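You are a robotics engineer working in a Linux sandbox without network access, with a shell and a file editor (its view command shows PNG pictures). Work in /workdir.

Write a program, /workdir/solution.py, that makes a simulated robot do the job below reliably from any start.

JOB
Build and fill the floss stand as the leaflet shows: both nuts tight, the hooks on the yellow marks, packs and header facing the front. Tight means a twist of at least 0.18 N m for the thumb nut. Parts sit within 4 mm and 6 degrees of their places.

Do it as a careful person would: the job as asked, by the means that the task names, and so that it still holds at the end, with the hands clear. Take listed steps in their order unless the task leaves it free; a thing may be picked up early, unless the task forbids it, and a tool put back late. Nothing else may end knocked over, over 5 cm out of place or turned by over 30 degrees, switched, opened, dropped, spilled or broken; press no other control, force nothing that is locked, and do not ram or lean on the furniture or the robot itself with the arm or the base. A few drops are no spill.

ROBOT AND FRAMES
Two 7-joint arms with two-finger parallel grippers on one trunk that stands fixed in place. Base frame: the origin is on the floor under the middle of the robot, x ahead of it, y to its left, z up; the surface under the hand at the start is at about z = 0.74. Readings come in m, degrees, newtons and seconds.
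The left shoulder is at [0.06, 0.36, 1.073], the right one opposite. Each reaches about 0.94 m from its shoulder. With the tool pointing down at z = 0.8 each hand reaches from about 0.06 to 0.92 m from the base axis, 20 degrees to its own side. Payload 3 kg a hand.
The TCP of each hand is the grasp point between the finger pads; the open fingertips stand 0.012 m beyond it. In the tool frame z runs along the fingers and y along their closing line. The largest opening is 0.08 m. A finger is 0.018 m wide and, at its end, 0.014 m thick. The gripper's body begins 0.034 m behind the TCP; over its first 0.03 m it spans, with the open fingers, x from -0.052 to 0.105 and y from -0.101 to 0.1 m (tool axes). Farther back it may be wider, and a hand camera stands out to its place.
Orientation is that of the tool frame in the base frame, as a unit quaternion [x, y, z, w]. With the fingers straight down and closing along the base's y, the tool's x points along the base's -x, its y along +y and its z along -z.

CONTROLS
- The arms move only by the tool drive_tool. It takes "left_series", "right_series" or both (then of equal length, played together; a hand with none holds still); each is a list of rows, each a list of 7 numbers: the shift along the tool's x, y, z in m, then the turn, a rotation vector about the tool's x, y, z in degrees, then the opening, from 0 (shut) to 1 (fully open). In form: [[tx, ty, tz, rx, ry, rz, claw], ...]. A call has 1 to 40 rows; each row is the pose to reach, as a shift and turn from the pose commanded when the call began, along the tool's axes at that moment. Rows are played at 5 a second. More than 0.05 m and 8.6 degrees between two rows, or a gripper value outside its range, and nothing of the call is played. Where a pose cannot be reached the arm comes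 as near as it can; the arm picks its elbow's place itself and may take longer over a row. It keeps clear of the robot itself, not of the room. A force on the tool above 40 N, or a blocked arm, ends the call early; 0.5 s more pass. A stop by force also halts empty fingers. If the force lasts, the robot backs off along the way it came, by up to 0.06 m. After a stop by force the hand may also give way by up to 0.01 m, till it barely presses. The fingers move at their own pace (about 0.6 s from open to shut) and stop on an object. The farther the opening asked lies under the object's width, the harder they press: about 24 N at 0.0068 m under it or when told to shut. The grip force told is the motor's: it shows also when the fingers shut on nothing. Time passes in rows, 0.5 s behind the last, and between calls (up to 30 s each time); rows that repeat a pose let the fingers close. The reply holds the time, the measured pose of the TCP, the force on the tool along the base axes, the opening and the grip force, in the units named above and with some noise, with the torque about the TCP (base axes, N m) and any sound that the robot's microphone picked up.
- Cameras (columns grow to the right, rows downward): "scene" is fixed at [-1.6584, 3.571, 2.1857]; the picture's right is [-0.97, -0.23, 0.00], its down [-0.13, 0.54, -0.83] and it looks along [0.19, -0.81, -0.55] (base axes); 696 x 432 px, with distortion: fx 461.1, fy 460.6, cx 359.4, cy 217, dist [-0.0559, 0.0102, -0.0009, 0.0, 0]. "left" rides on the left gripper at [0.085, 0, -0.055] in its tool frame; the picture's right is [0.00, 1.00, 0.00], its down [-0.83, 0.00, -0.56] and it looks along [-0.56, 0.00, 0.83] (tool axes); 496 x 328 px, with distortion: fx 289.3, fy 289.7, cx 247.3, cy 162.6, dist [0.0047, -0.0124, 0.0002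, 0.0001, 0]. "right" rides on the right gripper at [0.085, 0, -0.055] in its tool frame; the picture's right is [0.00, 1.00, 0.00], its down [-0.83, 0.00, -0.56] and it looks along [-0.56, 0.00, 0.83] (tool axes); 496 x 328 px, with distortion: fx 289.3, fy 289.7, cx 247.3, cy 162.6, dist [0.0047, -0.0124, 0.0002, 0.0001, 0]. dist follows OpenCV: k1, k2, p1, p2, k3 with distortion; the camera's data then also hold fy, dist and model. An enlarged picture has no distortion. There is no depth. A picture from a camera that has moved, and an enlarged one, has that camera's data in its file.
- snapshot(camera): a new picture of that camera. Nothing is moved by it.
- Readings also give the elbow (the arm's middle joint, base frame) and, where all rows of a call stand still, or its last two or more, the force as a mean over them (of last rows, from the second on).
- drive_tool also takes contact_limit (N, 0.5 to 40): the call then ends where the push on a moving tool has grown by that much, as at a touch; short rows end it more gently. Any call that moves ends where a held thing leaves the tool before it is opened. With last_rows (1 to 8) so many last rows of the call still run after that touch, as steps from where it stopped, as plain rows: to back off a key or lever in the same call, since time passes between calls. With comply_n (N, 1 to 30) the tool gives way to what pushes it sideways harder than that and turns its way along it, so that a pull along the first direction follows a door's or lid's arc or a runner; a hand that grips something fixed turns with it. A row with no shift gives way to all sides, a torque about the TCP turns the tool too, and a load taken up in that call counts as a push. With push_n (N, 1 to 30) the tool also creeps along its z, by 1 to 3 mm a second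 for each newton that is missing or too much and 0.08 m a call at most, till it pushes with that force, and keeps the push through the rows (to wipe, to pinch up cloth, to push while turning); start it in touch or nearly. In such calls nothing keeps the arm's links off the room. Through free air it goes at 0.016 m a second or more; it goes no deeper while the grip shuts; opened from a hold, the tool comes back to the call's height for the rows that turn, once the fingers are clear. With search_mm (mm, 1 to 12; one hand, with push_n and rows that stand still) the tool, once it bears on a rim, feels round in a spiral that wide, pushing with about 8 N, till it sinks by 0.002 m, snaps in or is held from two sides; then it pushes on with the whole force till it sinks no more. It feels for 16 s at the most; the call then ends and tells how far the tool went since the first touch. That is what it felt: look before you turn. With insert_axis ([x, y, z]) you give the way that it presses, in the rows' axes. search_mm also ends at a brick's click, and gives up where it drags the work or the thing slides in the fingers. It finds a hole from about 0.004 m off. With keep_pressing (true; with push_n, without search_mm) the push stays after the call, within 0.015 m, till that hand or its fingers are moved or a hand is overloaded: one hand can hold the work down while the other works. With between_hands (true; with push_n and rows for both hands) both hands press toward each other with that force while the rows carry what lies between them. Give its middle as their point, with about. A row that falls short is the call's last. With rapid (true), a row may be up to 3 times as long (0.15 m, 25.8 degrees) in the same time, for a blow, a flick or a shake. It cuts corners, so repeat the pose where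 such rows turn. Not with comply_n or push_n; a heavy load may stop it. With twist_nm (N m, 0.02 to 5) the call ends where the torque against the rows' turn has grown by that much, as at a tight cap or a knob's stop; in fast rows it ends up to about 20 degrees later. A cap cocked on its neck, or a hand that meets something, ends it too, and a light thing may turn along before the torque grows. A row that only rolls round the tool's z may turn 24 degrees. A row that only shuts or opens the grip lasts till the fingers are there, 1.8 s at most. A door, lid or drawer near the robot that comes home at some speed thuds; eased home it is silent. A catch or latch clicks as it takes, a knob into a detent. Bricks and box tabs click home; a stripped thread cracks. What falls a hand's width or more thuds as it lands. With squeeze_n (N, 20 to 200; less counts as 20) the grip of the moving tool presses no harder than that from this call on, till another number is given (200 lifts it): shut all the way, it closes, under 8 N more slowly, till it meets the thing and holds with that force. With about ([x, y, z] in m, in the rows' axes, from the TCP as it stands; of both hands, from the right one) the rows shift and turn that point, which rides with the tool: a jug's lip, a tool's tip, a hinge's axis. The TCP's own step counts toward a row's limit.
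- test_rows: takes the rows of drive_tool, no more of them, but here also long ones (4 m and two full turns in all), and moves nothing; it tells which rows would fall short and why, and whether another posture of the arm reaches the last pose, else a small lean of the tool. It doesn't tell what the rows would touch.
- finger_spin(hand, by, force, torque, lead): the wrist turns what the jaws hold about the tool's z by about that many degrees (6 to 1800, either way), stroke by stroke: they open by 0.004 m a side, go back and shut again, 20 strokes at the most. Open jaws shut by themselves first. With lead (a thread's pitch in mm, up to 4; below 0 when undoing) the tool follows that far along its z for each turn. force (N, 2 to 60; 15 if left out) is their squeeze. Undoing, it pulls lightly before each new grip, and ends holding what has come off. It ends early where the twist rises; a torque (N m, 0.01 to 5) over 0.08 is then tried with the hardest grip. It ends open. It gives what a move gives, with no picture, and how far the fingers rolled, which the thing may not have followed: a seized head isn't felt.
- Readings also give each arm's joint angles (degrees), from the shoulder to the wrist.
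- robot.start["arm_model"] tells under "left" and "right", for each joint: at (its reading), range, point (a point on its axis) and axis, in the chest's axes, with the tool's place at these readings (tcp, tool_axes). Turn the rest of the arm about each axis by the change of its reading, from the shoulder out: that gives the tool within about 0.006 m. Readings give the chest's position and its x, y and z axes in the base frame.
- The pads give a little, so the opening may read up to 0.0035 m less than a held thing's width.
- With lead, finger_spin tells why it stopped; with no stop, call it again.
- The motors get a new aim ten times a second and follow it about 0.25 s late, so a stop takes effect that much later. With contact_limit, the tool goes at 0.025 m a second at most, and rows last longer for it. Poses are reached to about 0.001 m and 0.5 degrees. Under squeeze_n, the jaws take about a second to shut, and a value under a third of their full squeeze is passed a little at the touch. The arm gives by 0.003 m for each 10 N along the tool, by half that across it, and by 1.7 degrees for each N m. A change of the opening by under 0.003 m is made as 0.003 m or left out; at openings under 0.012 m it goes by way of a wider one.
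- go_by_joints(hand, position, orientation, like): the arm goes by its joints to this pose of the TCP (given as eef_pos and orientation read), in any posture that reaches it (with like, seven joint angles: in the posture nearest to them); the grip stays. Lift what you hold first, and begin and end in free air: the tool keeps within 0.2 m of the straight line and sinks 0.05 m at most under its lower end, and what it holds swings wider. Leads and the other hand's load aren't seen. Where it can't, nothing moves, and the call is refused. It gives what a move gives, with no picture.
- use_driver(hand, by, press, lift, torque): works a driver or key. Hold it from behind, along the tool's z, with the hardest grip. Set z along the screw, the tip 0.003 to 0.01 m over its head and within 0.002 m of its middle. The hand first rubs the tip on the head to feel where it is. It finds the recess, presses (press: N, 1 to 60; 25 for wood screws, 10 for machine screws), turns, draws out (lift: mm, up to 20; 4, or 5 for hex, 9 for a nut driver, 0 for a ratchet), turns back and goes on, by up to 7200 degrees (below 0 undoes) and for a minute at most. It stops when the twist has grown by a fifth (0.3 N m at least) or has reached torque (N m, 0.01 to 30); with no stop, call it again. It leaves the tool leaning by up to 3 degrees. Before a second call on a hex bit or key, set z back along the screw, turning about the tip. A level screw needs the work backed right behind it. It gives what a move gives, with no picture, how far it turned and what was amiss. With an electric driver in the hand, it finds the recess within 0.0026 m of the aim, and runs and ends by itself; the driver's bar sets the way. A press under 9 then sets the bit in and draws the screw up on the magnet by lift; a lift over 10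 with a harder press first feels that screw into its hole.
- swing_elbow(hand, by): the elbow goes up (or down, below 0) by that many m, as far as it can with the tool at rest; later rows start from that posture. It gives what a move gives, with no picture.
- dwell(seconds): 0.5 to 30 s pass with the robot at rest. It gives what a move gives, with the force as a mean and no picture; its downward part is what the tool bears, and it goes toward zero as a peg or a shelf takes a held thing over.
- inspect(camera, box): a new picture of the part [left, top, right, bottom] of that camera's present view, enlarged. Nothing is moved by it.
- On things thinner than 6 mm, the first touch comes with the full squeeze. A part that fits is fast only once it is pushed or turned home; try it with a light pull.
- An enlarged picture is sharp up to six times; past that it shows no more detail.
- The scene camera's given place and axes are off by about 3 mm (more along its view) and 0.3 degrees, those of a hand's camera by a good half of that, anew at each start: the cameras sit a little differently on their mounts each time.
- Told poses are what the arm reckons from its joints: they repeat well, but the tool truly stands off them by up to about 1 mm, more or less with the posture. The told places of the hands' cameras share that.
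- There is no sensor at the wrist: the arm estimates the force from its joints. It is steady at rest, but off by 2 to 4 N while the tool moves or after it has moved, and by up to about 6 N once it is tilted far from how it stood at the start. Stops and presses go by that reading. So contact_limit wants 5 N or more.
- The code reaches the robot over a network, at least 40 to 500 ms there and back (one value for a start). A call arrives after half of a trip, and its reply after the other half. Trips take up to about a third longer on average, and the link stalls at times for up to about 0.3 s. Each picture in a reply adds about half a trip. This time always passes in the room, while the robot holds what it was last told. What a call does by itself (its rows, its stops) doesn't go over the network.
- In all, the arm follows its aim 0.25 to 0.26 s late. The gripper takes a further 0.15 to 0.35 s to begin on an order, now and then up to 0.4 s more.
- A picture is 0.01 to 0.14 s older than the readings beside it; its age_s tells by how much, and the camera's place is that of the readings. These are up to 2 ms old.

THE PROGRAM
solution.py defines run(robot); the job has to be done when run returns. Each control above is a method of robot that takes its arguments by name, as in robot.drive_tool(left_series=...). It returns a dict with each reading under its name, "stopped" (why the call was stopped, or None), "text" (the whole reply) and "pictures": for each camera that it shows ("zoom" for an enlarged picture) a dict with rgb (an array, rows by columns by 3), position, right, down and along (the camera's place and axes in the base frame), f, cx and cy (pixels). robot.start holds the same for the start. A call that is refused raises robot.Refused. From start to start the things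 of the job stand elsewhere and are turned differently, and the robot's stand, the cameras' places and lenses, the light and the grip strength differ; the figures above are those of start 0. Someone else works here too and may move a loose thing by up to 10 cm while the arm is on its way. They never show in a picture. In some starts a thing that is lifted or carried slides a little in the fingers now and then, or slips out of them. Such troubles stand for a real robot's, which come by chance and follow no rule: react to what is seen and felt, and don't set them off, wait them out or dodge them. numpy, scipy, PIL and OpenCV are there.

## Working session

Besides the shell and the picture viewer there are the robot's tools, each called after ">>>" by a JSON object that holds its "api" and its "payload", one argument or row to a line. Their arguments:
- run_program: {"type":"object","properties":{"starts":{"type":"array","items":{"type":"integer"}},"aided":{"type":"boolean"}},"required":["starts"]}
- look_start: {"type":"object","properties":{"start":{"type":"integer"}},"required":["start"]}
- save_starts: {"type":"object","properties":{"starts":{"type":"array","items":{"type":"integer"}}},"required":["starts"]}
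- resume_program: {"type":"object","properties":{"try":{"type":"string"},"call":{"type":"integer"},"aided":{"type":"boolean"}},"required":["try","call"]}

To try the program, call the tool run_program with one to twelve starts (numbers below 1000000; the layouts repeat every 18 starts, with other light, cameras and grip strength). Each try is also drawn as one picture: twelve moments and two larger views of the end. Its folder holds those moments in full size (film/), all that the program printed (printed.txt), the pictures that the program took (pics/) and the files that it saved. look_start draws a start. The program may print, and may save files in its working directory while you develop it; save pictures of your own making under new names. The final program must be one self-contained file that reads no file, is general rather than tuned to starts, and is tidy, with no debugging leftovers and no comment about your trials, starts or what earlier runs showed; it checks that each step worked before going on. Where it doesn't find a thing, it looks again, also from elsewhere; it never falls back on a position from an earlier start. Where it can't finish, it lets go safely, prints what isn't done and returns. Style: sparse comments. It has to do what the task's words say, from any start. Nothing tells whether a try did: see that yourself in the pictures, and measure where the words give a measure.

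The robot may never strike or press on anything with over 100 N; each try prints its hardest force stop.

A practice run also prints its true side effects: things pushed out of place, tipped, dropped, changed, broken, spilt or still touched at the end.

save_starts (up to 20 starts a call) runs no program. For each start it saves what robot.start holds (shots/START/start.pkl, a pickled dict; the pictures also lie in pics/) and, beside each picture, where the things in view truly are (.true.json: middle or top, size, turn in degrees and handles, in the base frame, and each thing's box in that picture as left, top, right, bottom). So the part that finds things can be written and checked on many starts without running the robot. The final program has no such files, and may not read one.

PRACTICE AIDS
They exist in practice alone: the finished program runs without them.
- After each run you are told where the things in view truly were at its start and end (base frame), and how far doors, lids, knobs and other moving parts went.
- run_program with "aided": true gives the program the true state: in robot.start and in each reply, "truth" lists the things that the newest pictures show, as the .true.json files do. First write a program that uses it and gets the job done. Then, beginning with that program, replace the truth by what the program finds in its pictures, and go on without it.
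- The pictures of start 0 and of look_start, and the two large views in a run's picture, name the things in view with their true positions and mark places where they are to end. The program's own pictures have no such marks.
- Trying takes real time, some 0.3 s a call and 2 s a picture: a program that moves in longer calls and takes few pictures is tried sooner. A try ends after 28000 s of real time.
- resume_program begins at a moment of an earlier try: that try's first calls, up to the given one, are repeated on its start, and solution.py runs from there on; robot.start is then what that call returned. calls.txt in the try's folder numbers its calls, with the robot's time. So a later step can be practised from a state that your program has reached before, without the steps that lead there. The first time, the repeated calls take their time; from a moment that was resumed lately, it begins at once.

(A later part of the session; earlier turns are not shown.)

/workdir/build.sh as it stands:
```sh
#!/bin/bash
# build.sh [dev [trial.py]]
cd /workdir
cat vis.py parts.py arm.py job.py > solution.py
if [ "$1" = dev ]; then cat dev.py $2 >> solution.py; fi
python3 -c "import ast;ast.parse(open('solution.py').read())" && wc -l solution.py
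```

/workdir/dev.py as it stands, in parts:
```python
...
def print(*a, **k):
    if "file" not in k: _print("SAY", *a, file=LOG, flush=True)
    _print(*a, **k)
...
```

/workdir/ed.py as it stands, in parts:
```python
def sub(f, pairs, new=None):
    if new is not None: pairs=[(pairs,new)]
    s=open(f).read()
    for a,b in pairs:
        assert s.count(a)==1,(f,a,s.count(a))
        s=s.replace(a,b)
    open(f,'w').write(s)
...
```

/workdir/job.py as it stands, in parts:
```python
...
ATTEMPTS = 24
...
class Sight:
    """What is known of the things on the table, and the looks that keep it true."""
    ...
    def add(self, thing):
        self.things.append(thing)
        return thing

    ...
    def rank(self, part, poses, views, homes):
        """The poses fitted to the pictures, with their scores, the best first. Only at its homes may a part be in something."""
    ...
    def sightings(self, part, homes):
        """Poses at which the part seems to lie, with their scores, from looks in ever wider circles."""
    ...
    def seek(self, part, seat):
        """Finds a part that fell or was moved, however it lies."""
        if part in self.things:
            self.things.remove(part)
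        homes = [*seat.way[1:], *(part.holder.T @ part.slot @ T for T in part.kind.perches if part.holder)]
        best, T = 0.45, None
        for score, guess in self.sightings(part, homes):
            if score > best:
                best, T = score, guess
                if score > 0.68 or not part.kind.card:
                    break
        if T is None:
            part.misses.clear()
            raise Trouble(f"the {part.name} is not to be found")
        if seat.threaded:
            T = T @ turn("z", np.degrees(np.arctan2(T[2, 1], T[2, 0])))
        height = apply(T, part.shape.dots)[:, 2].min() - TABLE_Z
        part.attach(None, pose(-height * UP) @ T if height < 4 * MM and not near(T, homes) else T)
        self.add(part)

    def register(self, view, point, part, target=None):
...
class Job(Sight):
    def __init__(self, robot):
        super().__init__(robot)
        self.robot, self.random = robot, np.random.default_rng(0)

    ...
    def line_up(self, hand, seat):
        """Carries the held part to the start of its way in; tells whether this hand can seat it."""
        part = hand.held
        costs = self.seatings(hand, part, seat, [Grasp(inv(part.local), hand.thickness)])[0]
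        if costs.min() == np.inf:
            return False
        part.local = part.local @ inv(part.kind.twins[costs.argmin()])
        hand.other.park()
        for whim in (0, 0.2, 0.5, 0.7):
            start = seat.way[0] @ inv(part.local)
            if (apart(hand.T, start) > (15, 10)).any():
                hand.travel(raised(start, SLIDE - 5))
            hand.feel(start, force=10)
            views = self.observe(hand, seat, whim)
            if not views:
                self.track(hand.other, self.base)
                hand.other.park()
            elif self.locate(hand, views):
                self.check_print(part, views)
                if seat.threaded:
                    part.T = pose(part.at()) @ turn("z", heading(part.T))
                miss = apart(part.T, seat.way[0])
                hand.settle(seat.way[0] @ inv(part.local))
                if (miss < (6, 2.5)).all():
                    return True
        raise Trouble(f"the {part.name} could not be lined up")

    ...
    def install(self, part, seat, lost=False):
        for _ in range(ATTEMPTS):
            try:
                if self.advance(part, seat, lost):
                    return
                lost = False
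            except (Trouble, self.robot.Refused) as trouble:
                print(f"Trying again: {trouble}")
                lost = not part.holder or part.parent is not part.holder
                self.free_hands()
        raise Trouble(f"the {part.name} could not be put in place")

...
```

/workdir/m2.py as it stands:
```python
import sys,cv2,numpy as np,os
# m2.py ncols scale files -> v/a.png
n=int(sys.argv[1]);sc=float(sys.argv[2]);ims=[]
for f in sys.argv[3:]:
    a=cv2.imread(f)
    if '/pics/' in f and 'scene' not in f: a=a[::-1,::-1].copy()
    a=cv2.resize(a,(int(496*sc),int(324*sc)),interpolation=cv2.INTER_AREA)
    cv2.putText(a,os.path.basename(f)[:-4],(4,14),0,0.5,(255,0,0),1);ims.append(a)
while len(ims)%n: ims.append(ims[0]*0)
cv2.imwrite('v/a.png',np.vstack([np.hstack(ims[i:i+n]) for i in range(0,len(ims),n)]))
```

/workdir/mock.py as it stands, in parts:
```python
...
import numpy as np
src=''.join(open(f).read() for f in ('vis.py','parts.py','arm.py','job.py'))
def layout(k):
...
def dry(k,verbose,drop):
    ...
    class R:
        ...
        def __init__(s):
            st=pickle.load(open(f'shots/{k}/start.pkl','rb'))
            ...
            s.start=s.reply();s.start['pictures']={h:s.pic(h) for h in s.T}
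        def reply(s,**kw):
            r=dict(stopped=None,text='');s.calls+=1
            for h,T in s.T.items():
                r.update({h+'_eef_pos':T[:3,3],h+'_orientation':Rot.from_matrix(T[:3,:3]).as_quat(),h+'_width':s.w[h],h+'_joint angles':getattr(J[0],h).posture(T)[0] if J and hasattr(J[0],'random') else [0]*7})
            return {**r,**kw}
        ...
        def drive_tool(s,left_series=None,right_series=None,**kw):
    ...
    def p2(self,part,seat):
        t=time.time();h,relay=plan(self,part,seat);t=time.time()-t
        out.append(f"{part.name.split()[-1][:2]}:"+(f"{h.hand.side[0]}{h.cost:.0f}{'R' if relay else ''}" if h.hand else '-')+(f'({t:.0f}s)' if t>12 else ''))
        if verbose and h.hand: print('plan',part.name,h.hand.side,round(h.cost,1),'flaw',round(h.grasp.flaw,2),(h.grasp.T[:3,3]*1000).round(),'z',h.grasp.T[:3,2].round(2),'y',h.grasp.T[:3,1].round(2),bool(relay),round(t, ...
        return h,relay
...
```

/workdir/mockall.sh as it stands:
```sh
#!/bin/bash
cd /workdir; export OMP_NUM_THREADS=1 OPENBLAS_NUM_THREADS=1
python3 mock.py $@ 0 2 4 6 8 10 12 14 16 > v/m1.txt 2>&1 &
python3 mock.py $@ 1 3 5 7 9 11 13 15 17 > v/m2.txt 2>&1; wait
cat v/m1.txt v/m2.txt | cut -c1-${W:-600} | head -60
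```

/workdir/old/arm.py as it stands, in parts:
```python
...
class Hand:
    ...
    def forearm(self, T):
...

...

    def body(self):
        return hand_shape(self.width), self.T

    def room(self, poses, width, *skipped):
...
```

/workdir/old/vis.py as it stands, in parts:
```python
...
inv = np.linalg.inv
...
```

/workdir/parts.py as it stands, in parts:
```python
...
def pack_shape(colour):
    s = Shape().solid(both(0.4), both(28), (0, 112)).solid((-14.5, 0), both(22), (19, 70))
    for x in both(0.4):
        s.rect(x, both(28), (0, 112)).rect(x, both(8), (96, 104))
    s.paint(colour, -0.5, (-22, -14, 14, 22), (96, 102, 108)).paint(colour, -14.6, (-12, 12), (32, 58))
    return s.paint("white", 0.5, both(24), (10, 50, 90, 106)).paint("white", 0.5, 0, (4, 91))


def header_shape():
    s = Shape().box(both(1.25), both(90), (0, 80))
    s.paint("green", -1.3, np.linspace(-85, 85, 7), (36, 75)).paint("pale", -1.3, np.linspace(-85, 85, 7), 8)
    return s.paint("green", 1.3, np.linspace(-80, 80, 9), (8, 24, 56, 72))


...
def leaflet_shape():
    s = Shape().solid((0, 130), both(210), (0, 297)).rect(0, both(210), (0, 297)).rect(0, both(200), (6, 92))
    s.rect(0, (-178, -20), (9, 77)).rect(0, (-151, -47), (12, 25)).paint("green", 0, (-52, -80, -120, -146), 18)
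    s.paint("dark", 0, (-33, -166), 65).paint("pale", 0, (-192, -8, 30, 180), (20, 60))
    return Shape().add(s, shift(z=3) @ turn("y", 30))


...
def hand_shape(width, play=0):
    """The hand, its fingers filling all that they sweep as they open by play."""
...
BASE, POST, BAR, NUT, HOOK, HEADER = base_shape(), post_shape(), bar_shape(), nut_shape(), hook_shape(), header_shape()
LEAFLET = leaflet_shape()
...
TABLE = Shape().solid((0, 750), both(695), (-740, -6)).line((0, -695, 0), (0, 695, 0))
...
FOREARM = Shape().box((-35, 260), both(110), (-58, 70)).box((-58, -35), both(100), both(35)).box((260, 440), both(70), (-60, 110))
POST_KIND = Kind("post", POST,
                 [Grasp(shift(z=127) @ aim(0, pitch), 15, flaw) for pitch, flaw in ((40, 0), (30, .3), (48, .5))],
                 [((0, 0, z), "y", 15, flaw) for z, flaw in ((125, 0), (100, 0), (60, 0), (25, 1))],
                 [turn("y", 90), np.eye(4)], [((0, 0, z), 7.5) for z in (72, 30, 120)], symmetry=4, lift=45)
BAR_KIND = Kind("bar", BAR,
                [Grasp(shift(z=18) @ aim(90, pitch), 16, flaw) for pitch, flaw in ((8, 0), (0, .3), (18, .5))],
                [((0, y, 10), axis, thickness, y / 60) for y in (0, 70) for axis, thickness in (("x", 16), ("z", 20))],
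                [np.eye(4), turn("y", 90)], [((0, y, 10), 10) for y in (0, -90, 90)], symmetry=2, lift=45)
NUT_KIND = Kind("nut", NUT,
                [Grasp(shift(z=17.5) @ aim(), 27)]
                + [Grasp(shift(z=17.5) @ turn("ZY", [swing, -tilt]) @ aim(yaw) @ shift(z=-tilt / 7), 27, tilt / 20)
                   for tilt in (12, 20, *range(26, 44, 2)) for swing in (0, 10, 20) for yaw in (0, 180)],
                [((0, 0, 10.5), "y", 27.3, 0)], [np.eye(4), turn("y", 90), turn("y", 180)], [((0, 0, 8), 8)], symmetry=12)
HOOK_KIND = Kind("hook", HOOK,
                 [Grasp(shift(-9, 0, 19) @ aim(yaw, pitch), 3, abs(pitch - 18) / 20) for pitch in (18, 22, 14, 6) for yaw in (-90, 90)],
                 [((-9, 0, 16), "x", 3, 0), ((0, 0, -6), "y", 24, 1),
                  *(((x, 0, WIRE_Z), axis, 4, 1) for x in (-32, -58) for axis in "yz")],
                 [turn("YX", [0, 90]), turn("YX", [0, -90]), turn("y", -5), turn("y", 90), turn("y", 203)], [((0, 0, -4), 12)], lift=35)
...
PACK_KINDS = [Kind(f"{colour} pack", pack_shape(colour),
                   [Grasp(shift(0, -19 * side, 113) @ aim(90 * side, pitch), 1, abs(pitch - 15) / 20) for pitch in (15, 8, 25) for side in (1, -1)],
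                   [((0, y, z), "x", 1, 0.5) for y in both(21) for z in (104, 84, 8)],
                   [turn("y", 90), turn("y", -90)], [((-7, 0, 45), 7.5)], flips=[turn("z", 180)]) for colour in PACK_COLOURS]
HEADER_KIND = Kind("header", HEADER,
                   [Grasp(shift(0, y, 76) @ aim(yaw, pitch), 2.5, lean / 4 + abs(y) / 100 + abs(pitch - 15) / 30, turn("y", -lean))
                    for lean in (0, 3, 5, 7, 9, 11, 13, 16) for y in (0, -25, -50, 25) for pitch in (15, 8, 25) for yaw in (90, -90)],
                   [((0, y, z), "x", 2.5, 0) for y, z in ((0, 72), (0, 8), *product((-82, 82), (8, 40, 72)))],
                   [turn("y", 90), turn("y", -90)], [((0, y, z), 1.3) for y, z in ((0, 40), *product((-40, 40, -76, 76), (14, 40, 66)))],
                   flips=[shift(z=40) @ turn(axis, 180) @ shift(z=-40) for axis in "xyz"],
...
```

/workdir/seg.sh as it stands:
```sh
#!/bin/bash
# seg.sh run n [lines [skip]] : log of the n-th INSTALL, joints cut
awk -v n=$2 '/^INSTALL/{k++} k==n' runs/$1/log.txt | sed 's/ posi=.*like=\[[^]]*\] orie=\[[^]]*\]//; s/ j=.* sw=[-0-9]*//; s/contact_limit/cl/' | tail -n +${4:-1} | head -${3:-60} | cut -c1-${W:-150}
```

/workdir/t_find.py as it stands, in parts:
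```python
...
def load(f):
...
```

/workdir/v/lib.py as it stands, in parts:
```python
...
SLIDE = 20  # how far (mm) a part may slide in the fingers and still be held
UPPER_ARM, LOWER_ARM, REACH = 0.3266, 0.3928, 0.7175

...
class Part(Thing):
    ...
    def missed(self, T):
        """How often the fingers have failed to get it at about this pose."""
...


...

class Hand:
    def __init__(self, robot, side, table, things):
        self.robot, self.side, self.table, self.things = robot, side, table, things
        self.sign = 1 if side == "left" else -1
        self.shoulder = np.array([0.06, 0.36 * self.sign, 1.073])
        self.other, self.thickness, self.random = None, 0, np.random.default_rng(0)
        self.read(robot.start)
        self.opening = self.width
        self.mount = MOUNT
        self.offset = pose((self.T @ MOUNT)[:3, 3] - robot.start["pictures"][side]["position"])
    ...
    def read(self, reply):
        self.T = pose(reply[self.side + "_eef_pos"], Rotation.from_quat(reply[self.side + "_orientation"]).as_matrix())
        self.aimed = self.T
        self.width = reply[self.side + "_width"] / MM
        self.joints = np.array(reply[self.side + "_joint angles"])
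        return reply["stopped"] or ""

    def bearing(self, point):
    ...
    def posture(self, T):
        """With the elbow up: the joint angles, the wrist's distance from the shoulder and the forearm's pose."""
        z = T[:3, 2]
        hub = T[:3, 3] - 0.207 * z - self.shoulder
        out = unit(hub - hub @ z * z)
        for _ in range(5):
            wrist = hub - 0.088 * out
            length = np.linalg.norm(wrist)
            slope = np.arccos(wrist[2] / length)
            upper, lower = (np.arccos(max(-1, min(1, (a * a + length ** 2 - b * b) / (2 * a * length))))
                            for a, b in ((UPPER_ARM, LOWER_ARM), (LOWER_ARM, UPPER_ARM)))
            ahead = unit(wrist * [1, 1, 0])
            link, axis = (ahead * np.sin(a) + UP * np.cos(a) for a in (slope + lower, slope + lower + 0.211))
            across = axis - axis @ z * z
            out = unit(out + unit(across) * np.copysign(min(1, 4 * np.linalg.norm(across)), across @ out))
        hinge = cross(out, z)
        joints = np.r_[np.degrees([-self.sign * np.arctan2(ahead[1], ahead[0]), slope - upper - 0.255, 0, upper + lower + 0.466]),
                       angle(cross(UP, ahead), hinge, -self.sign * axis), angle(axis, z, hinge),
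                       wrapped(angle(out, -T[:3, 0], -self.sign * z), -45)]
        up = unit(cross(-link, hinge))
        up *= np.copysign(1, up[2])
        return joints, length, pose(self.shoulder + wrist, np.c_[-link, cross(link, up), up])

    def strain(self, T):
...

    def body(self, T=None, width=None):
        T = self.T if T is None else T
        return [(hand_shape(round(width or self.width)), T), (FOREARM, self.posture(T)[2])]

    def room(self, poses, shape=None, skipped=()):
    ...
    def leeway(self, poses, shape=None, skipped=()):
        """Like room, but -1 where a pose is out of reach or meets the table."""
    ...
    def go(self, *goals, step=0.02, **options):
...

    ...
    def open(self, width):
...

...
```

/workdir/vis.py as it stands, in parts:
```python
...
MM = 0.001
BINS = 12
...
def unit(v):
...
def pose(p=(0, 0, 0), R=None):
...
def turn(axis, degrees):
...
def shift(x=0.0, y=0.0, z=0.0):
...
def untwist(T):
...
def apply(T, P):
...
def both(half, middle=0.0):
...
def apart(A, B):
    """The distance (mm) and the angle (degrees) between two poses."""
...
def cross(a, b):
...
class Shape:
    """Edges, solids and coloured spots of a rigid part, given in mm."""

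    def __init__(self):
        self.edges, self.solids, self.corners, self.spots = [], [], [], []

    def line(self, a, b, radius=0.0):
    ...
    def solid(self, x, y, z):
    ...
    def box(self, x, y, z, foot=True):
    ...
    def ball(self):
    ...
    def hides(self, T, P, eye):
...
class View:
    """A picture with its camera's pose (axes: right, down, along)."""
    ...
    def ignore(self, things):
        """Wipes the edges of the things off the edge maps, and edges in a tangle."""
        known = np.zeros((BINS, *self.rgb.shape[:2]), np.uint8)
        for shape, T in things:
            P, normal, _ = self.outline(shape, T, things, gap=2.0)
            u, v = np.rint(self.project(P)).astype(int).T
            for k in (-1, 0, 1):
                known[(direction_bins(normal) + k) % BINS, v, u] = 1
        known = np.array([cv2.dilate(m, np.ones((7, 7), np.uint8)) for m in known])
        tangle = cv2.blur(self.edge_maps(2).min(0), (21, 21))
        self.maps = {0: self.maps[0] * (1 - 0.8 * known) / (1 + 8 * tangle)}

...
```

```bash
cd /workdir; W=130 ./seg.sh 036_start207 12 22 14; ls runs/036_start207/film; sed -n 37,46p runs/036_start199/log.txt | sed 's/ j=.*//' | cut -c1-220; grep -E "^   rank" runs/036_start199/log.txt | sed -n '3,16p;103,108p' | cut -c1-130
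```

```text
#399 dr r1  861.4 -335.1 819.3 F=-1 -2 -0 w=37.5 
#400 dr r1  860.1 -335.2 819.3 F=-1 -1 -0 w=37.5 
#401 dr r1  860.2 -334.6 820.7 F=-0 -0 1 w=2.9 
#402 dr r7 cont=30 856.1 -334.9 850.1 F=-1 -0 -4 w=3.0 
#403 dr r18  762.4 -26.5 1029.1 F=-0 -1 -1 w=3.0 
#404 dr r4 cont=10 762.2 -26.0 1013.4 F=-0 0 1 w=3.0 
#405 dr l13  645.8 180.2 1079.8 F=0 -1 -0 w=19.3 
   fit163 ? q=0.82 d=2.7 -1.2 -1.6 r=-0.2 0.0 -0.1 at=1.9 -3.8 -1.0
   fit164 BAR q=0.83 d=0.2 0.2 -0.1 r=-0.0 -0.0 0.0 at=762.6 -0.5 887.9
#407 dr l13  531.1 49.6 1040.5 F=-0 0 -2 w=19.3 
#408 go l0  531.1 49.3 1040.3 F=-1 -0 -2 w=19.3 
   fit165 ? q=0.70 d=3.7 0.4 -1.5 r=-0.0 0.2 0.0 at=1.2 -0.5 0.6
   fit166 BAR q=0.90 d=-0.4 0.8 -0.1 r=-0.0 -0.0 0.0 at=762.1 0.1 887.9
   fit167 HEADER q=0.94 d=-2.8 -1.7 2.5 r=-2.3 -0.1 -0.2 at=759.8 -5.6 939.0
   fit168 HEADER q=0.94 d=-2.8 -1.7 2.5 r=-2.3 -0.1 -0.2 at=759.8 -5.6 939.0
   fit169 HEADER q=0.94 d=-2.8 -1.3 12.5 r=-2.3 -0.1 -0.2 at=759.8 -5.6 939.0
   fit170 HEADER q=0.57 d=-2.1 -2.6 3.1 r=-0.9 0.7 -0.2 at=759.2 -4.9 920.2
#410 dr r2  765.1 -23.9 1011.0 F=-1 -0 -0 w=3.0 
#411 dr r1  765.1 -23.9 1011.2 F=-1 -0 -0 w=3.0 
#412 dr r1  765.3 -23.8 1008.2 F=-0 0 1 w=3.0 
#413 dr r1  765.1 -23.9 1005.7 F=-0 1 1 w=3.0 
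#414 dr r1  765.2 -24.1 1003.2 F=-0 0 1 w=3.0 
00_0s.png
01_26s.png
02_64s.png
03_90s.png
04_113s.png
05_143s.png
06_204s.png
07_320s.png
08_472s.png
09_674s.png
10_928s.png
11_1074s.png
SAY Trying again: the post slipped out of the fingers
#31 dr l1  754.5 -57.9 954.0 F=1 -1 1 w=31.2
#32 dr l11 cont=15 722.0 -58.5 991.2 F=2 -0 1 w=31.2
#33 dr l15  679.1 460.4 1100.8 F=0 0 -1 w=31.2
#34 dr r8  719.3 -181.1 1047.1 F=0 1 0 w=80.2
#36 dr r6  640.2 0.2 1048.0 F=-1 0 0 w=80.2
   rank1 post 1s [0.56 at 868 -186 772 up -1.0 -0.2 -0.0] [0.55 at 866 -176 773 up -1.0 -0.2 0.0] [0.54 at 869 -198 773 up -1.0 0.2 0.0]
#38 dr r7  788.5 -131.4 940.3 F=-1 0 0 w=80.2
#40 dr r5  817.1 -268.0 940.6 F=0 2 -0 w=80.2
   rank2 post 1s [0.56 at 867 -197 772 up -0.8 0.5 0.0] [0.55 at 867 -196 771 up -0.8 0.5 0.1] [0.53 at 867 -187 770 up -0.8 -0.5 -0.0]
   rank3 post 1s [0.51 at 867 -197 775 up -1.0 0.3 -0.0] [0.49 at 863 -192 774 up -1.0 0.2 -0.0] [0.40 at 865 -191 777 up -1.0 -0.
   rank4 post 1s [0.51 at 866 -199 772 up -0.9 0.5 -0.0] [0.50 at 866 -192 771 up -0.9 -0.5 0.0] [0.48 at 866 -195 771 up -0.9 0.5
   rank5 post 1s [0.56 at 868 -190 773 up -1.0 -0.2 -0.0] [0.51 at 867 -199 776 up -1.0 0.3 -0.1] [0.37 at 865 -191 777 up -1.0 0.
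   rank6 post 0s [0.52 at 867 -200 772 up -0.8 0.5 -0.1] [0.48 at 866 -190 767 up -0.9 -0.3 0.0]
   rank7 post 1s [0.46 at 864 -189 777 up -1.0 0.2 0.1] [0.44 at 865 -194 776 up -1.0 -0.2 0.1] [0.33 at 870 -195 762 up -1.0 0.3 
   rank8 post 0s [0.04 at 869 -171 768 up -1.0 -0.0 -0.2]
   rank9 post 1s [0.51 at 871 -217 770 up -0.9 0.3 0.0] [0.47 at 871 -215 770 up -0.9 -0.3 -0.0] [0.36 at 870 -193 769 up -1.0 0.0
   rank10 post 0s [0.39 at 872 -214 770 up -1.0 0.1 0.0] [0.26 at 868 -160 756 up -0.9 -0.3 -0.0]
   rank11 post 1s [0.44 at 865 -170 770 up -0.9 -0.3 0.0] [0.33 at 870 -186 770 up -1.0 0.0 0.0] [0.22 at 874 -207 768 up -1.0 0.0
   rank12 post 0s [0.37 at 867 -174 772 up -1.0 -0.1 0.0]
   rank13 post 1s [0.52 at 864 -194 775 up -1.0 0.3 -0.0] [0.46 at 865 -187 774 up -1.0 0.1 -0.0] [0.44 at 870 -192 767 up -1.0 0.
   rank14 post 0s [0.42 at 869 -194 765 up -0.9 0.4 -0.0] [0.02 at 869 -149 762 up -0.9 -0.1 -0.4]
   rank15 post 1s [0.55 at 869 -191 772 up -1.0 0.2 0.0] [0.53 at 866 -186 774 up -0.9 -0.4 -0.0] [0.49 at 865 -154 772 up -1.0 -0
   rank16 post 0s [0.49 at 869 -188 769 up -1.0 0.2 0.0] [0.45 at 865 -157 769 up -1.0 -0.2 -0.0] [0.25 at 870 -185 763 up -0.9 -0
   rank103 post 1s [0.42 at 864 -198 775 up -0.9 -0.3 -0.0] [0.39 at 864 -198 778 up -1.0 0.2 -0.0] [0.37 at 865 -195 777 up -1.0 
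   rank104 post 1s [0.50 at 868 -198 771 up -0.9 -0.3 -0.0] [0.48 at 868 -198 771 up -1.0 0.2 0.1] [0.42 at 868 -190 771 up -1.0 0
   rank105 post 0s [0.00 at 867 -165 754 up -1.0 -0.1 -0.0]
   rank106 post 1s [0.44 at 866 -179 771 up -1.0 -0.3 -0.0] [0.44 at 867 -182 771 up -0.9 0.3 -0.0] [0.28 at 873 -186 770 up -1.0 
   rank107 post 2s [0.58 at 755 -78 777 up -0.9 -0.1 0.3] [0.56 at 742 -52 768 up -0.9 0.1 -0.3] [0.56 at 755 -77 776 up -0.9 -0.1
   rank108 post 1s [0.59 at 754 -79 779 up -0.9 -0.2 0.3] [0.59 at 754 -79 779 up -0.9 -0.2 0.3] [0.59 at 754 -79 779 up -0.9 -0.2
```

View /workdir/runs/036_start207/film.png

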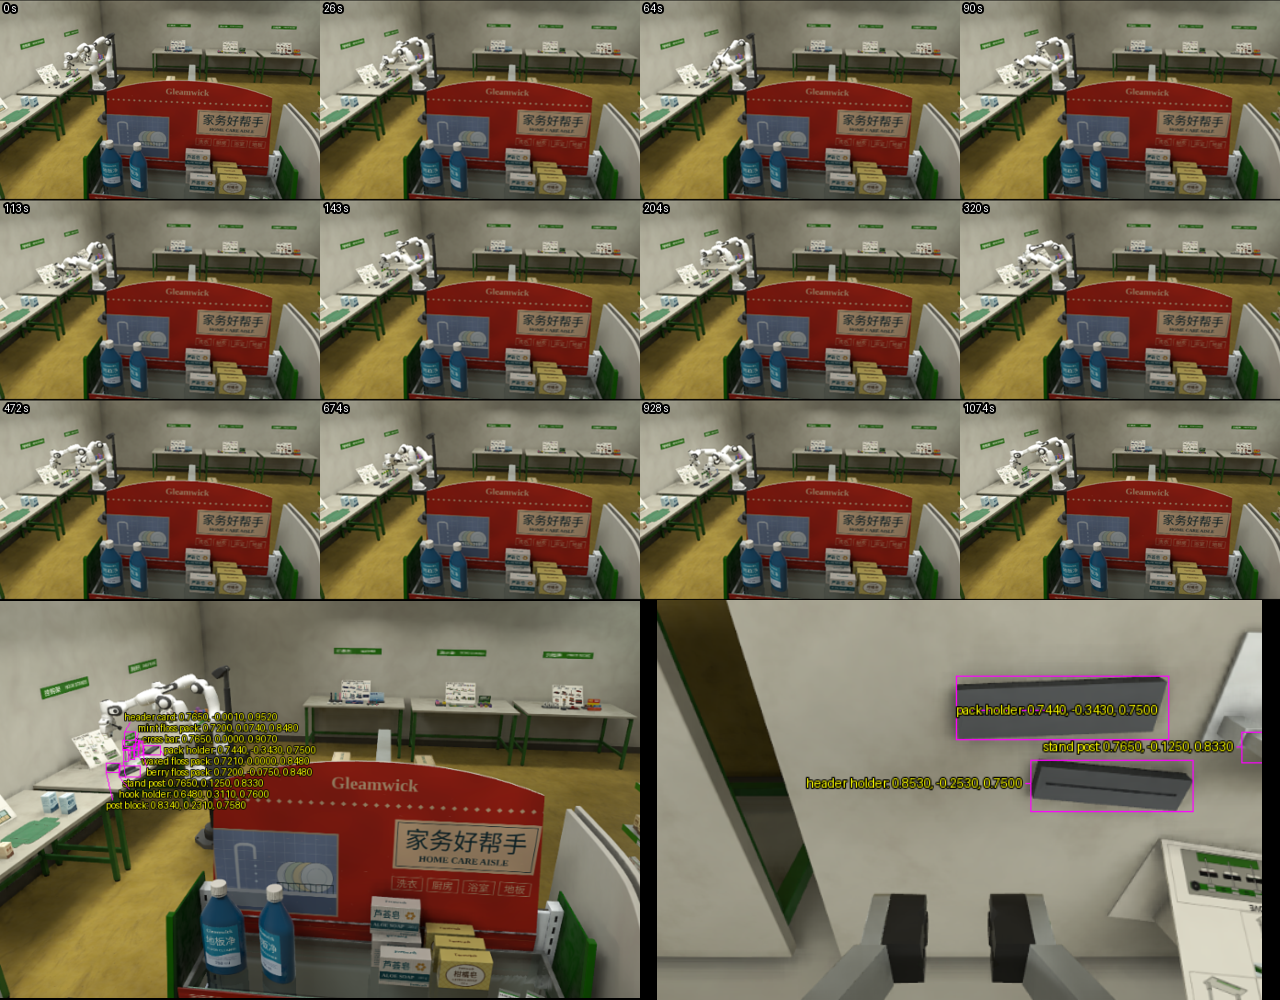

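```bash
cd /workdir; for d in runs/031_start10? runs/036_start*; do awk -v d=${d##*start} '/^INSTALL header/{k=1} k&&/HEADER_HOLDER q/&&!h{h=$0; sub(/.*at=/,"",h)} k&&/^PLAN/&&!p{p=$5} k&&/cont=30/&&!z{z=1; print d,"holder",h,"cost",p,"| grip",prev,"| lift",$5,$6,$7,$8,$9,$10; getline; print "        next",$0}  {prev=$4" "$5" "$6" "$7" "$8" "$9}' $d/log.txt | sed 's/ j=.*//; s/next #[0-9]* dr//' | tr -s ' ' | tr '\n' ' '; echo; done
```

```text
100 holder 888.5 -240.0 740.0 cost 6.0 | grip 869.2 -249.8 817.3 F=3 1 -1 | lift 861.3 -253.3 845.2 F=-1 1 -5  r15 764.7 0.7 1014.7 F=1 -1 -2 w=2.9 
101 holder 857.5 -339.7 740.0 cost 1.0 | grip 830.2 -381.8 819.1 F=0 -1 -2 | lift 829.9 -381.9 848.8 F=1 -1 -2  r19 764.8 -51.9 1014.6 F=1 0 -2 w=3.0 
102 holder 785.7 -287.6 740.0 cost 0.5 | grip 786.2 -287.6 819.7 F=-1 1 2 | lift 786.0 -287.1 849.6 F=-1 -1 0  r17 762.9 -1.6 1013.3 F=-1 -1 2 w=3.0 
103 holder 786.9 -289.2 740.0 cost 0.6 | grip 786.5 -289.3 820.0 F=-0 0 0 | lift 786.3 -290.0 849.7 F=-1 0 -2  r18 764.8 -1.0 1014.3 F=-0 -0 -2 w=3.0 
104 holder 846.0 -274.7 740.0 cost 2.2 | grip 844.0 -275.6 819.6 F=0 1 1 | lift 842.4 -276.3 849.7 F=0 -0 -2  r17 760.2 -2.2 1013.2 F=1 0 -1 w=3.0 
105 holder 861.4 -297.0 740.0 cost 1.5 | grip 843.2 -343.7 819.7 F=-1 1 0 | lift 843.3 -343.9 849.9 F=-1 1 -1  r18 762.2 -51.4 1013.9 F=0 1 -1 w=3.0 
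196 holder 839.1 -185.2 740.0 cost 2.5 | grip 838.5 -237.6 819.9 F=-0 -1 1 | lift 837.2 -238.0 849.8 F=-2 -0 -1  r13 764.1 -50.5 1028.0 F=1 -0 2 w=3.0 
197 holder 837.4 -347.5 740.0 cost 1.2 | grip 822.2 -395.4 819.7 F=2 0 0 | lift 822.0 -395.3 849.3 F=0 1 -3  r20 763.2 -49.7 1029.5 F=3 1 -0 w=2.9 
198 holder 839.6 -263.6 740.0 cost 2.0 | grip 840.9 -314.2 819.2 F=-1 1 1 | lift 840.7 -314.2 848.6 F=-1 -1 1  r16 762.5 -50.9 1028.0 F=-2 1 0 w=3.2 
199 holder 866.5 -191.5 740.0 cost 4.7 | grip 861.1 -243.2 818.6 F=1 1 0 | lift 856.6 -244.4 848.6 F=0 2 -2  r15 763.3 -50.7 1028.8 F=0 1 -0 w=3.0 
200 holder 830.1 -326.7 740.0 cost 1.5 | grip 829.6 -377.4 819.1 F=-2 0 1 | lift 830.2 -377.3 849.0 F=-2 -0 -0  r19 763.1 -51.5 1028.7 F=-1 -0 1 w=2.9 
201 holder 793.2 -330.5 740.0 cost 0.8 | grip 789.6 -355.3 819.2 F=-0 -1 3 | lift 789.1 -355.1 849.2 F=-0 -0 0  r18 766.0 -25.6 1028.3 F=0 0 2 w=3.0 
202 holder 870.8 -276.2 740.0 cost 2.0 | grip 855.2 -323.8 820.4 F=2 0 2 | lift 854.9 -324.3 850.4 F=2 1 0  r17 763.7 -49.8 1028.2 F=3 0 1 w=3.1 
203 holder 901.1 -249.8 740.0 cost 5.0 | grip 882.7 -298.9 817.6 F=-0 0 -0 | lift 876.9 -298.7 846.7 F=1 -0 -3  r17 764.1 -48.8 1028.9 F=-0 -2 -2 w=2.9 
204 holder 798.2 -320.2 740.0 cost 0.7 | grip 801.8 -344.7 819.9 F=-2 1 -0 | lift 801.7 -344.5 850.2 F=-1 0 -1  r20 763.8 -24.3 1028.0 F=-1 1 0 w=3.1 
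205 holder 776.4 -300.3 740.0 cost 0.7 | grip 779.3 -325.7 819.1 F=-0 0 1 | lift 779.0 -325.8 849.4 F=0 0 1  r23 764.4 -24.3 1028.4 F=0 1 2 w=3.2 
206 holder 827.8 -273.7 740.0 cost 1.5 | grip 832.2 -297.7 819.4 F=-0 2 -2 | lift 832.3 -297.8 849.2 F=0 1 -4  r16 760.8 -25.7 1027.8 F=-0 2 -3 w=3.0 
207 holder 866.1 -309.6 740.0 cost 3.3 | grip 860.2 -334.6 820.7 F=-0 -0 1 | lift 856.1 -334.9 850.1 F=-1 -0 -4  r18 762.4 -26.5 1029.1 F=-0 -1 -1 w=3.0 
```

```bash
cd /workdir; sed -n '400,404p' runs/036_start207/calls.txt | cut -c1-120; cat > solution.py <<'E'
def show(r, tag):
    for t in r.get("truth") or []:
        if "header" in t["name"]:
            print(tag, t["name"], t["centre"], t["yaw"], t.get("tilt"))
def run(robot):
    show(robot.snapshot(camera="right"), "a")
    r = robot.dwell(seconds=2); print(r["right_ft_force"], r["right_ft_torque"])
    show(robot.snapshot(camera="scene"), "b")
    r = robot.drive_tool(right_series=[[0, 0, -0.005 * k, 0, 0, 0, 0] for k in range(1, 5)])
    show(robot.snapshot(camera="right"), "c")
    r = robot.dwell(seconds=2); print(r["right_ft_force"], r["right_ft_torque"])
    show(robot.snapshot(camera="right"), "d")
E
```

```text
400 1013.0 s drive_tool
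401 1014.1 s drive_tool
402 1016.1 s drive_tool
403 1021.4 s drive_tool
404 1022.8 s drive_tool
```

>>> {"api": "resume_program", "payload": {
  "try": "036_start207",
  "call": 402,
  "aided": true
}}

```text
start 207: the program ran to its end; ended at 1023 s after 7 calls; force stops 0; side effects: hs header is still touched; picture: runs/037_start207/film.png
truly, at the start (base frame, m): stand post middle [0.833, 0.264, 0.831], turned -89.0 degrees; stand post middle [0.835, 0.198, 0.831], turned -89.0 degrees; cross bar middle [0.583, -0.07, 0.759], turned -90.0 degrees; display hook middle [0.638, 0.378, 0.78], turned -104.0 degrees; display hook middle [0.622, 0.318, 0.78], turned -104.0 degrees; display hook middle [0.607, 0.258, 0.78], turned -104.0 degrees; mint floss pack middle [0.737, -0.343, 0.8], turned -87.0 degrees; waxed floss pack middle [0.74, -0.423, 0.8], turned -87.0 degrees; berry floss pack middle [0.733, -0.264, 0.8], turned -87.0 degrees; header card middle [0.869, -0.31, 0.784], turned -88.0 degrees; thumb nut middle [0.864, 0.419, 0.748], turned -126.0 degrees; thumb nut middle [0.74, 0.421, 0.748], turned -126.0 degrees; hook holder middle [0.648, 0.311, 0.76], turned -104.0 degrees; post block middle [0.834, 0.231, 0.758], turned -89.0 degrees; pack holder middle [0.745, -0.343, 0.75], turned -87.0 degrees; stand base middle [0.725, 0.0, 0.764], turned -90.0 degrees
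truly, at the end (base frame, m): stand post middle [0.765, 0.125, 0.833], turned 179.0 degrees; stand post middle [0.765, -0.125, 0.833], turned -91.0 degrees; cross bar middle [0.765, 0.0, 0.907], turned -90.0 degrees; display hook middle [0.727, 0.075, 0.909], turned -90.0 degrees; display hook middle [0.727, 0.001, 0.909], turned -90.0 degrees; display hook middle [0.727, -0.075, 0.909], turned -90.0 degrees; mint floss pack middle [0.72, 0.074, 0.848], turned -90.0 degrees; waxed floss pack middle [0.721, 0.0, 0.848], turned -90.0 degrees; berry floss pack middle [0.719, -0.075, 0.848], turned -90.0 degrees; header card middle [0.858, -0.315, 0.835], turned -88.0 degrees; thumb nut middle [0.765, -0.125, 0.916], turned 38.0 degrees; thumb nut middle [0.765, 0.125, 0.916], turned 134.0 degrees; header holder middle [0.865, -0.319, 0.776], turned -89.0 degrees; pack holder middle [0.744, -0.343, 0.75], turned -88.0 degrees; hook holder middle [0.648, 0.311, 0.76], turned -104.0 degrees; stand base middle [0.725, 0.0, 0.764], turned -90.0 degrees
a header card [0.859, -0.31, 0.815] -88.0 7
a header holder [0.865, -0.311, 0.766] -89.0 9
[-0.5, -0.6, -3.3] [0.15, -0.04, -0.2]
b header card [0.859, -0.31, 0.815] -88.0 7
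b header holder [0.865, -0.311, 0.766] -89.0 9
c header card [0.858, -0.315, 0.835] -88.0 7
c header holder [0.865, -0.319, 0.776] -89.0 14
[-1.0, -0.8, -3.7] [0.07, -0.01, -0.13]
d header card [0.858, -0.315, 0.835] -88.0 7
d header holder [0.865, -0.319, 0.776] -89.0 14
```

```bash
cd /workdir
cat vis.py > solution.py; cat >> solution.py <<'E'
def show(r, tag):
    print(tag, *[(t["centre"], t["yaw"], t.get("tilt")) for t in r.get("truth") or [] if "header" in t["name"]])
def run(robot):
    r = robot.dwell(seconds=0.5)
    T = pose(r["right_eef_pos"], Rotation.from_quat(r["right_orientation"]).as_matrix())
    foot = T[:3, 3] + [0.009, 0, -0.075]
    for k in range(1, 5):
        rows = []
        for a in (1.75 * k - 0.875, 1.75 * k):
            G = pose(foot + [-0.29 * np.sin(np.radians(a)), 0, 0]) @ turn("y", a) @ pose(-foot) @ T
            d = untwist(inv(pose(r["right_eef_pos"], Rotation.from_quat(r["right_orientation"]).as_matrix())) @ G)
            rows.append([*d[:3], *np.degrees(d[3:]), 0])
        r = robot.drive_tool(right_series=rows)
        show(robot.snapshot(camera="right"), k)
E
python3 m2.py 2 0.5 runs/036_start199/rank02_0.jpg runs/036_start199/rank02_1.jpg runs/036_start199/rank108_0.jpg runs/036_start199/rank108_1.jpg
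```

```text
(no output)
```

>>> {"api": "resume_program", "payload": {
  "try": "036_start207",
  "call": 402,
  "aided": true
}}

```text
start 207: the program ran to its end; ended at 1022 s after 9 calls; force stops 0; side effects: hs header is still touched; picture: runs/038_start207/film.png
truly, at the start (base frame, m): stand post middle [0.833, 0.264, 0.831], turned -89.0 degrees; stand post middle [0.835, 0.198, 0.831], turned -89.0 degrees; cross bar middle [0.583, -0.07, 0.759], turned -90.0 degrees; display hook middle [0.638, 0.378, 0.78], turned -104.0 degrees; display hook middle [0.622, 0.318, 0.78], turned -104.0 degrees; display hook middle [0.607, 0.258, 0.78], turned -104.0 degrees; mint floss pack middle [0.737, -0.343, 0.8], turned -87.0 degrees; waxed floss pack middle [0.74, -0.423, 0.8], turned -87.0 degrees; berry floss pack middle [0.733, -0.264, 0.8], turned -87.0 degrees; header card middle [0.869, -0.31, 0.784], turned -88.0 degrees; thumb nut middle [0.864, 0.419, 0.748], turned -126.0 degrees; thumb nut middle [0.74, 0.421, 0.748], turned -126.0 degrees; hook holder middle [0.648, 0.311, 0.76], turned -104.0 degrees; post block middle [0.834, 0.231, 0.758], turned -89.0 degrees; pack holder middle [0.745, -0.343, 0.75], turned -87.0 degrees; stand base middle [0.725, 0.0, 0.764], turned -90.0 degrees
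truly, at the end (base frame, m): stand post middle [0.765, 0.125, 0.833], turned 179.0 degrees; cross bar middle [0.765, 0.0, 0.907], turned -90.0 degrees; mint floss pack middle [0.72, 0.074, 0.848], turned -90.0 degrees; waxed floss pack middle [0.721, 0.0, 0.848], turned -90.0 degrees; berry floss pack middle [0.719, -0.075, 0.848], turned -90.0 degrees; header card middle [0.83, -0.31, 0.816], turned -88.0 degrees; header holder middle [0.849, -0.312, 0.75], turned -89.0 degrees; pack holder middle [0.744, -0.343, 0.75], turned -88.0 degrees; stand base middle [0.725, 0.0, 0.764], turned -90.0 degrees; hook holder middle [0.648, 0.311, 0.76], turned -104.0 degrees; post block middle [0.834, 0.231, 0.758], turned -88.0 degrees
1 ([0.853, -0.31, 0.816], -88.0, 6) ([0.858, -0.312, 0.763], -89.0, 7)
2 ([0.844, -0.309, 0.816], -88.0, 4) ([0.849, -0.312, 0.75], -89.0, 0)
3 ([0.836, -0.309, 0.815], -88.0, 2) ([0.849, -0.312, 0.75], -89.0, 0)
4 ([0.83, -0.31, 0.816], -88.0, 1) ([0.849, -0.312, 0.75], -89.0, 0)
```

View /workdir/v/a.png

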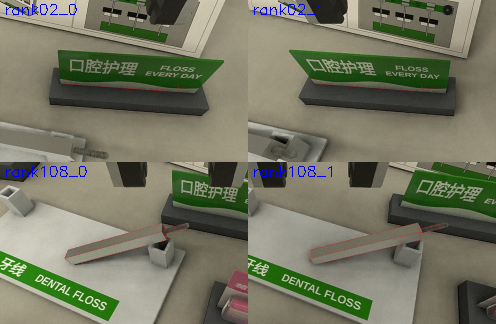

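```bash
cd /workdir; cp vis.py parts.py arm.py job.py old/ 2>/dev/null; mkdir -p old/v3; cp vis.py parts.py arm.py job.py old/v3/; cat > v/e1.py <<'E'
from ed import *
sub('vis.py','''    def __init__(self):
        self.edges, self.solids, self.corners, self.spots = [], [], [], []
''','''    def __init__(self, printed=False):
        self.edges, self.solids, self.corners, self.spots, self.printed = [], [], [], [], printed
''')
sub('vis.py','''        """Wipes the edges of the things off the edge maps, and edges in a tangle."""
        known = np.zeros((BINS, *self.rgb.shape[:2]), np.uint8)
        for shape, T in things:
''','''        """Wipes the edges and the print of the things off the edge maps, and edges in a tangle."""
        known = np.zeros((BINS, *self.rgb.shape[:2]), np.uint8)
        pixels = np.indices(self.rgb.shape[:2])[::-1, ::3, ::3].reshape(2, -1).T
        far = apply(self.T, 2 * np.c_[(pixels - self.centre) / self.f, np.ones(len(pixels))])
        for shape, T in things:
            if shape.printed:
                u, v = pixels[shape.hides(T, far, self.T[:3, 3])].T
                known[:, v, u] = 1
''')
sub('parts.py','s = Shape().solid(both(0.4), both(28), (0, 112))','s = Shape(printed=True).solid(both(0.4), both(28), (0, 112))')
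sub('parts.py','s = Shape().box(both(1.25), both(90), (0, 80))','s = Shape(printed=True).box(both(1.25), both(90), (0, 80))')
sub('parts.py','return Shape().add(s, shift(z=3) @ turn("y", 30))','return Shape(printed=True).add(s, shift(z=3) @ turn("y", 30))')
sub('parts.py','''lean / 4 + abs(y) / 100 + abs(pitch - 15) / 30, turn("y", -lean))
                    for lean in (0, 3, 5, 7, 9, 11, 13, 16) for''','''0.4 * lean + abs(y) / 100 + abs(pitch - 15) / 30, turn("y", -lean))
                    for lean in (0, 2, 3, 4.5, 6, 7.5, 9, 11, 13, 16) for''')
sub('arm.py','''class Hand:
''','''def forearm_pose(wrist, link, hinge):
    up = unit(cross(-link, hinge))
    up *= np.copysign(1, up[2])
    return pose(wrist, np.c_[-link, cross(link, up), up])


class Hand:
''')
sub('arm.py','''        up = unit(cross(-link, hinge))
        up *= np.copysign(1, up[2])
        return joints, length, pose(self.shoulder + wrist, np.c_[-link, cross(link, up), up])
''','''        return joints, length, forearm_pose(self.shoulder + wrist, link, hinge)
''')
sub('arm.py','''        return reply["stopped"] or ""
''','''        flange = self.T @ turn("z", self.sign * self.joints[6])
        wrist = apply(flange, (WRIST_OFFSET, 0, -HAND_LENGTH))
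        self.forearm = forearm_pose(wrist, unit(wrist - reply[self.side + "_elbow"]), flange[:3, 1])
        return reply["stopped"] or ""
''')
sub('arm.py','UPPER_ARM, LOWER_ARM, REACH = 0.3266, 0.3928, 0.7175','UPPER_ARM, LOWER_ARM, WRIST_OFFSET, HAND_LENGTH, REACH = 0.3266, 0.3928, 0.088, 0.207, 0.7175')
sub('arm.py','T[:3, 3] - 0.207 * z','T[:3, 3] - HAND_LENGTH * z')
sub('arm.py','hub - 0.088 * out','hub - WRIST_OFFSET * out')
sub('arm.py','''    def body(self, T=None, width=None):
        T = self.T if T is None else T
        return [(hand_shape(round(width or self.width)), T), (FOREARM, self.posture(T)[2])]
''','''    def body(self):
        return [(hand_shape(round(self.width)), self.T), (FOREARM, self.forearm)]
''')
sub('job.py','''        best, T = 0.45, None
        for score, guess in self.sightings(part, homes):
            if score > best:
                best, T = score, guess
                if score > 0.68 or not part.kind.card:
                    break
        if T is None:
            part.misses.clear()
            raise''','''        best, T = 0, None
        for score, guess in self.sightings(part, homes):
            worth = score * 0.85 ** part.missed(guess)
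            if score > 0.45 and worth > best:
                best, T = worth, guess
                if best > (0.68 if part.kind.card else 0.45):
                    break
        if T is None:
            raise''')
sub('job.py','''        part.misses.clear()

    def hand_over''','''        part.misses.clear()
        if grasp.lean[0, 2]:
            # A leaning card may wedge in its slot and lift the holder. Upright, it lets go.
            upright = part.T @ inv(grasp.lean) @ shift(x=290 * grasp.lean[0, 2]) @ grasp.T
            if hand.leeway([upright])[0] > 4 * MM:
                hand.go(upright, step=0.004)

    def hand_over''')
sub('job.py','''        for whim in (0, 0.2, 0.5, 0.7):
''','''        for whim in np.minimum(0.2 * (self.setbacks + np.arange(4)), 0.7):
''')
sub('job.py','''        for _ in range(ATTEMPTS):
            try:''','''        self.setbacks = 0
        for _ in range(ATTEMPTS):
            try:''')
sub('job.py','''                lost = not part.holder or part.parent is not part.holder
''','''                lost = not part.holder or part.parent is not part.holder
                self.setbacks += 1
''')
sub('job.py','self.robot, self.random = robot, np.random.default_rng(0)','self.robot, self.random, self.setbacks = robot, np.random.default_rng(0), 0')
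sub('mock.py',"h+'_joint angles':getattr(J[0],h).posture(T)[0] if J and hasattr(J[0],'random') else [0]*7})","h+'_joint angles':(q:=H.posture(__import__('types').SimpleNamespace(sign=(g:=1 if h=='left' else -1),shoulder=np.array([.06,.36*g,1.073])),T))[0],h+'_elbow':q[2][:3,3]+.3928*q[2][:3,0]})")
sub('mock.py',"""+(f'({t:.0f}s)' if t>12 else ''))""","""+(f'({t:.0f}s)' if t>12 else '')+(f'/{np.degrees(np.arcsin(-h.grasp.lean[0,2])):.0f}' if h.hand and h.grasp.lean[0,2] else ''))""")
E
PYTHONPATH=. python3 v/e1.py; grep -n "\.body(" *.py | grep -v solution; cat v/lib.py | head -5; cat > v/t1.py <<'E'
import pickle,types
exec(''.join(open(f).read() for f in ('vis.py','parts.py','arm.py','job.py')))
np.set_printoptions(precision=3,suppress=True)
for k in (0,1,2):
    st=pickle.load(open(f'shots/{k}/start.pkl','rb'))
    for s in ('left','right'):
        h=Hand(types.SimpleNamespace(start=st),s,None,[])
        print(s,apart(h.forearm,h.posture(h.T)[2]),np.linalg.norm(h.forearm[:3,3]-st[s+'_elbow']).round(4))
E
python3 v/t1.py
```

```text
arm.py:133:            around += self.other.body()
arm.py:369:            covers = [(t.shape, t.T) for t in self.things if t is not subject] + self.other.body()
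arm.py:380:        return View(picture, tool @ self.mount, [self.body()[0], self.other.body()[0]])
from collections import namedtuple
from contextlib import suppress
from functools import cached_property, lru_cache
from itertools import compress, permutations, product

left [0.004 0.022] 0.3925
right [0.62  0.365] 0.3923
left [0.252 0.139] 0.3922
right [0.84  0.342] 0.3927
left [0.176 0.139] 0.3929
right [0.717 0.38 ] 0.3927
```

```bash
cd /workdir; cat vis.py parts.py arm.py job.py > v/lib.py; cat > v/t2.py <<'E'
import pickle,types,sys,time
exec(open('v/lib.py').read())
PR={len(s.edges):1 for s in (HEADER,LEAFLET,PACK_KINDS[0].shape)}
def sh(d,mask):
    s=Shape();s.__dict__.update(d);s.printed=mask and any(len(d['edges'])==len(p.edges) and np.allclose(d['edges'],p.edges) for p in (HEADER,LEAFLET,PACK_KINDS[0].shape));return s
K={k.name:k for k in (POST_KIND,BAR_KIND,NUT_KIND,HOOK_KIND,HEADER_KIND,*PACK_KINDS)}
for f in sys.argv[1:]:
    name,poses,vs,others,r=pickle.load(open(f'runs/{f}.pkl','rb'));out=[]
    for mask in (False,True):
        oth=[(sh(s,mask),T) for s,T in others]
        views=[View(p,T,[(sh(s,False),B) for s,B in b]) for p,T,b in vs]
        for v in views: v.ignore([*oth,(TABLE,pose((.53,0,.74)))])
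        S=types.SimpleNamespace(around=lambda:oth);part=Part(K[name],np.eye(4))
        rr=Sight.rank(S,part,[T for _,T in r[:3]],views,[T for _,T in r[:3] if name[-4:] in('pack','ader')])
        out.append(f'{rr[0][0]:.2f} at {(apply(rr[0][1],part.shape.ball[0])*1000).round().astype(int).tolist()}')
    print(f,name,*out,sep=' | ')
E
python3 v/t2.py 036_start199/rank{01,02,04,107,108}; for s in 201 203 204 205 207; do grep -E "^SEEK" runs/036_start$s/log.txt | sed "s/^/$s /" | cut -c1-100; done;  grep -E "^SEEK" runs/036_start199/log.txt | tail -1
```

```text
036_start199/rank01 | post | 0.57 at [868, -185, 771] | 0.25 at [869, -186, 770]
036_start199/rank02 | post | 0.53 at [868, -197, 770] | 0.25 at [867, -197, 771]
036_start199/rank04 | post | 0.41 at [867, -196, 770] | 0.20 at [868, -198, 769]
036_start199/rank107 | post | 0.58 at [755, -77, 777] | 0.58 at [755, -77, 777]
036_start199/rank108 | post | 0.59 at [754, -79, 779] | 0.59 at [754, -79, 779]
201 SEEK green pack from 646 -190 859 ranks 1-2 at 575 -260 749 up 1.0 0.0 -0.1 None
203 SEEK nut from 600 -59 748 ranks 1-2 at 558 -94 748 up 0.0 -0.0 1.0 None
204 SEEK bar from 589 -16 804 ranks 1-2 at 625 -8 749 up -1.0 0.0 0.0 None
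204 SEEK nut from 762 226 875 ranks 3-4 at 740 219 748 up 0.0 0.0 -1.0 None
204 SEEK hook from 663 66 943 ranks 5-6 at 642 167 748 up 0.1 -1.0 0.0 None
205 SEEK green pack from 632 -229 858 ranks 1-2 at 548 -322 749 up 1.0 -0.0 -0.1 None
205 SEEK green pack from 641 86 913 ranks 3-4 at 609 163 756 up -1.0 -0.2 0.0 None
205 SEEK green pack from 561 147 756 ranks 5-6 at 600 158 755 up -1.0 -0.2 0.1 None
205 SEEK green pack from 560 147 755 ranks 7-8 at 587 148 748 up -1.0 0.0 0.0 None
205 SEEK green pack from 561 133 748 ranks 9-10 at 573 136 748 up -1.0 0.0 0.0 None
205 SEEK green pack from 562 126 748 ranks 11-12 at 565 130 747 up -1.0 0.0 -0.0 None
207 SEEK nut from 755 221 912 ranks 1-2 at 754 252 748 up 0.0 0.0 1.0 None
SEEK nut from 652 -110 893 ranks 109-110 at 691 -91 755 up 0.0 -0.0 1.0 None
```

```bash
cd /workdir; W=200 ./mockall.sh -oheader | sed 's/ OK//' | awk '{print $1,$NF}' | tr '\n' ';'
```

```text
0 he:r2;2 he:r2;4 he:r2;6 he:r1;8 he:r2;10 he:r7/11;12 he:r1;14 he:r3;16 he:r3;1 he:r5/6;3 he:r1;5 he:r6/7;7 he:r1;9 he:r4/3;11 he:r1;13 he:r1;15 he:r1;17 he:r1;
```

```bash
cd /workdir; ./build.sh dev
```

```text
1794 solution.py
```

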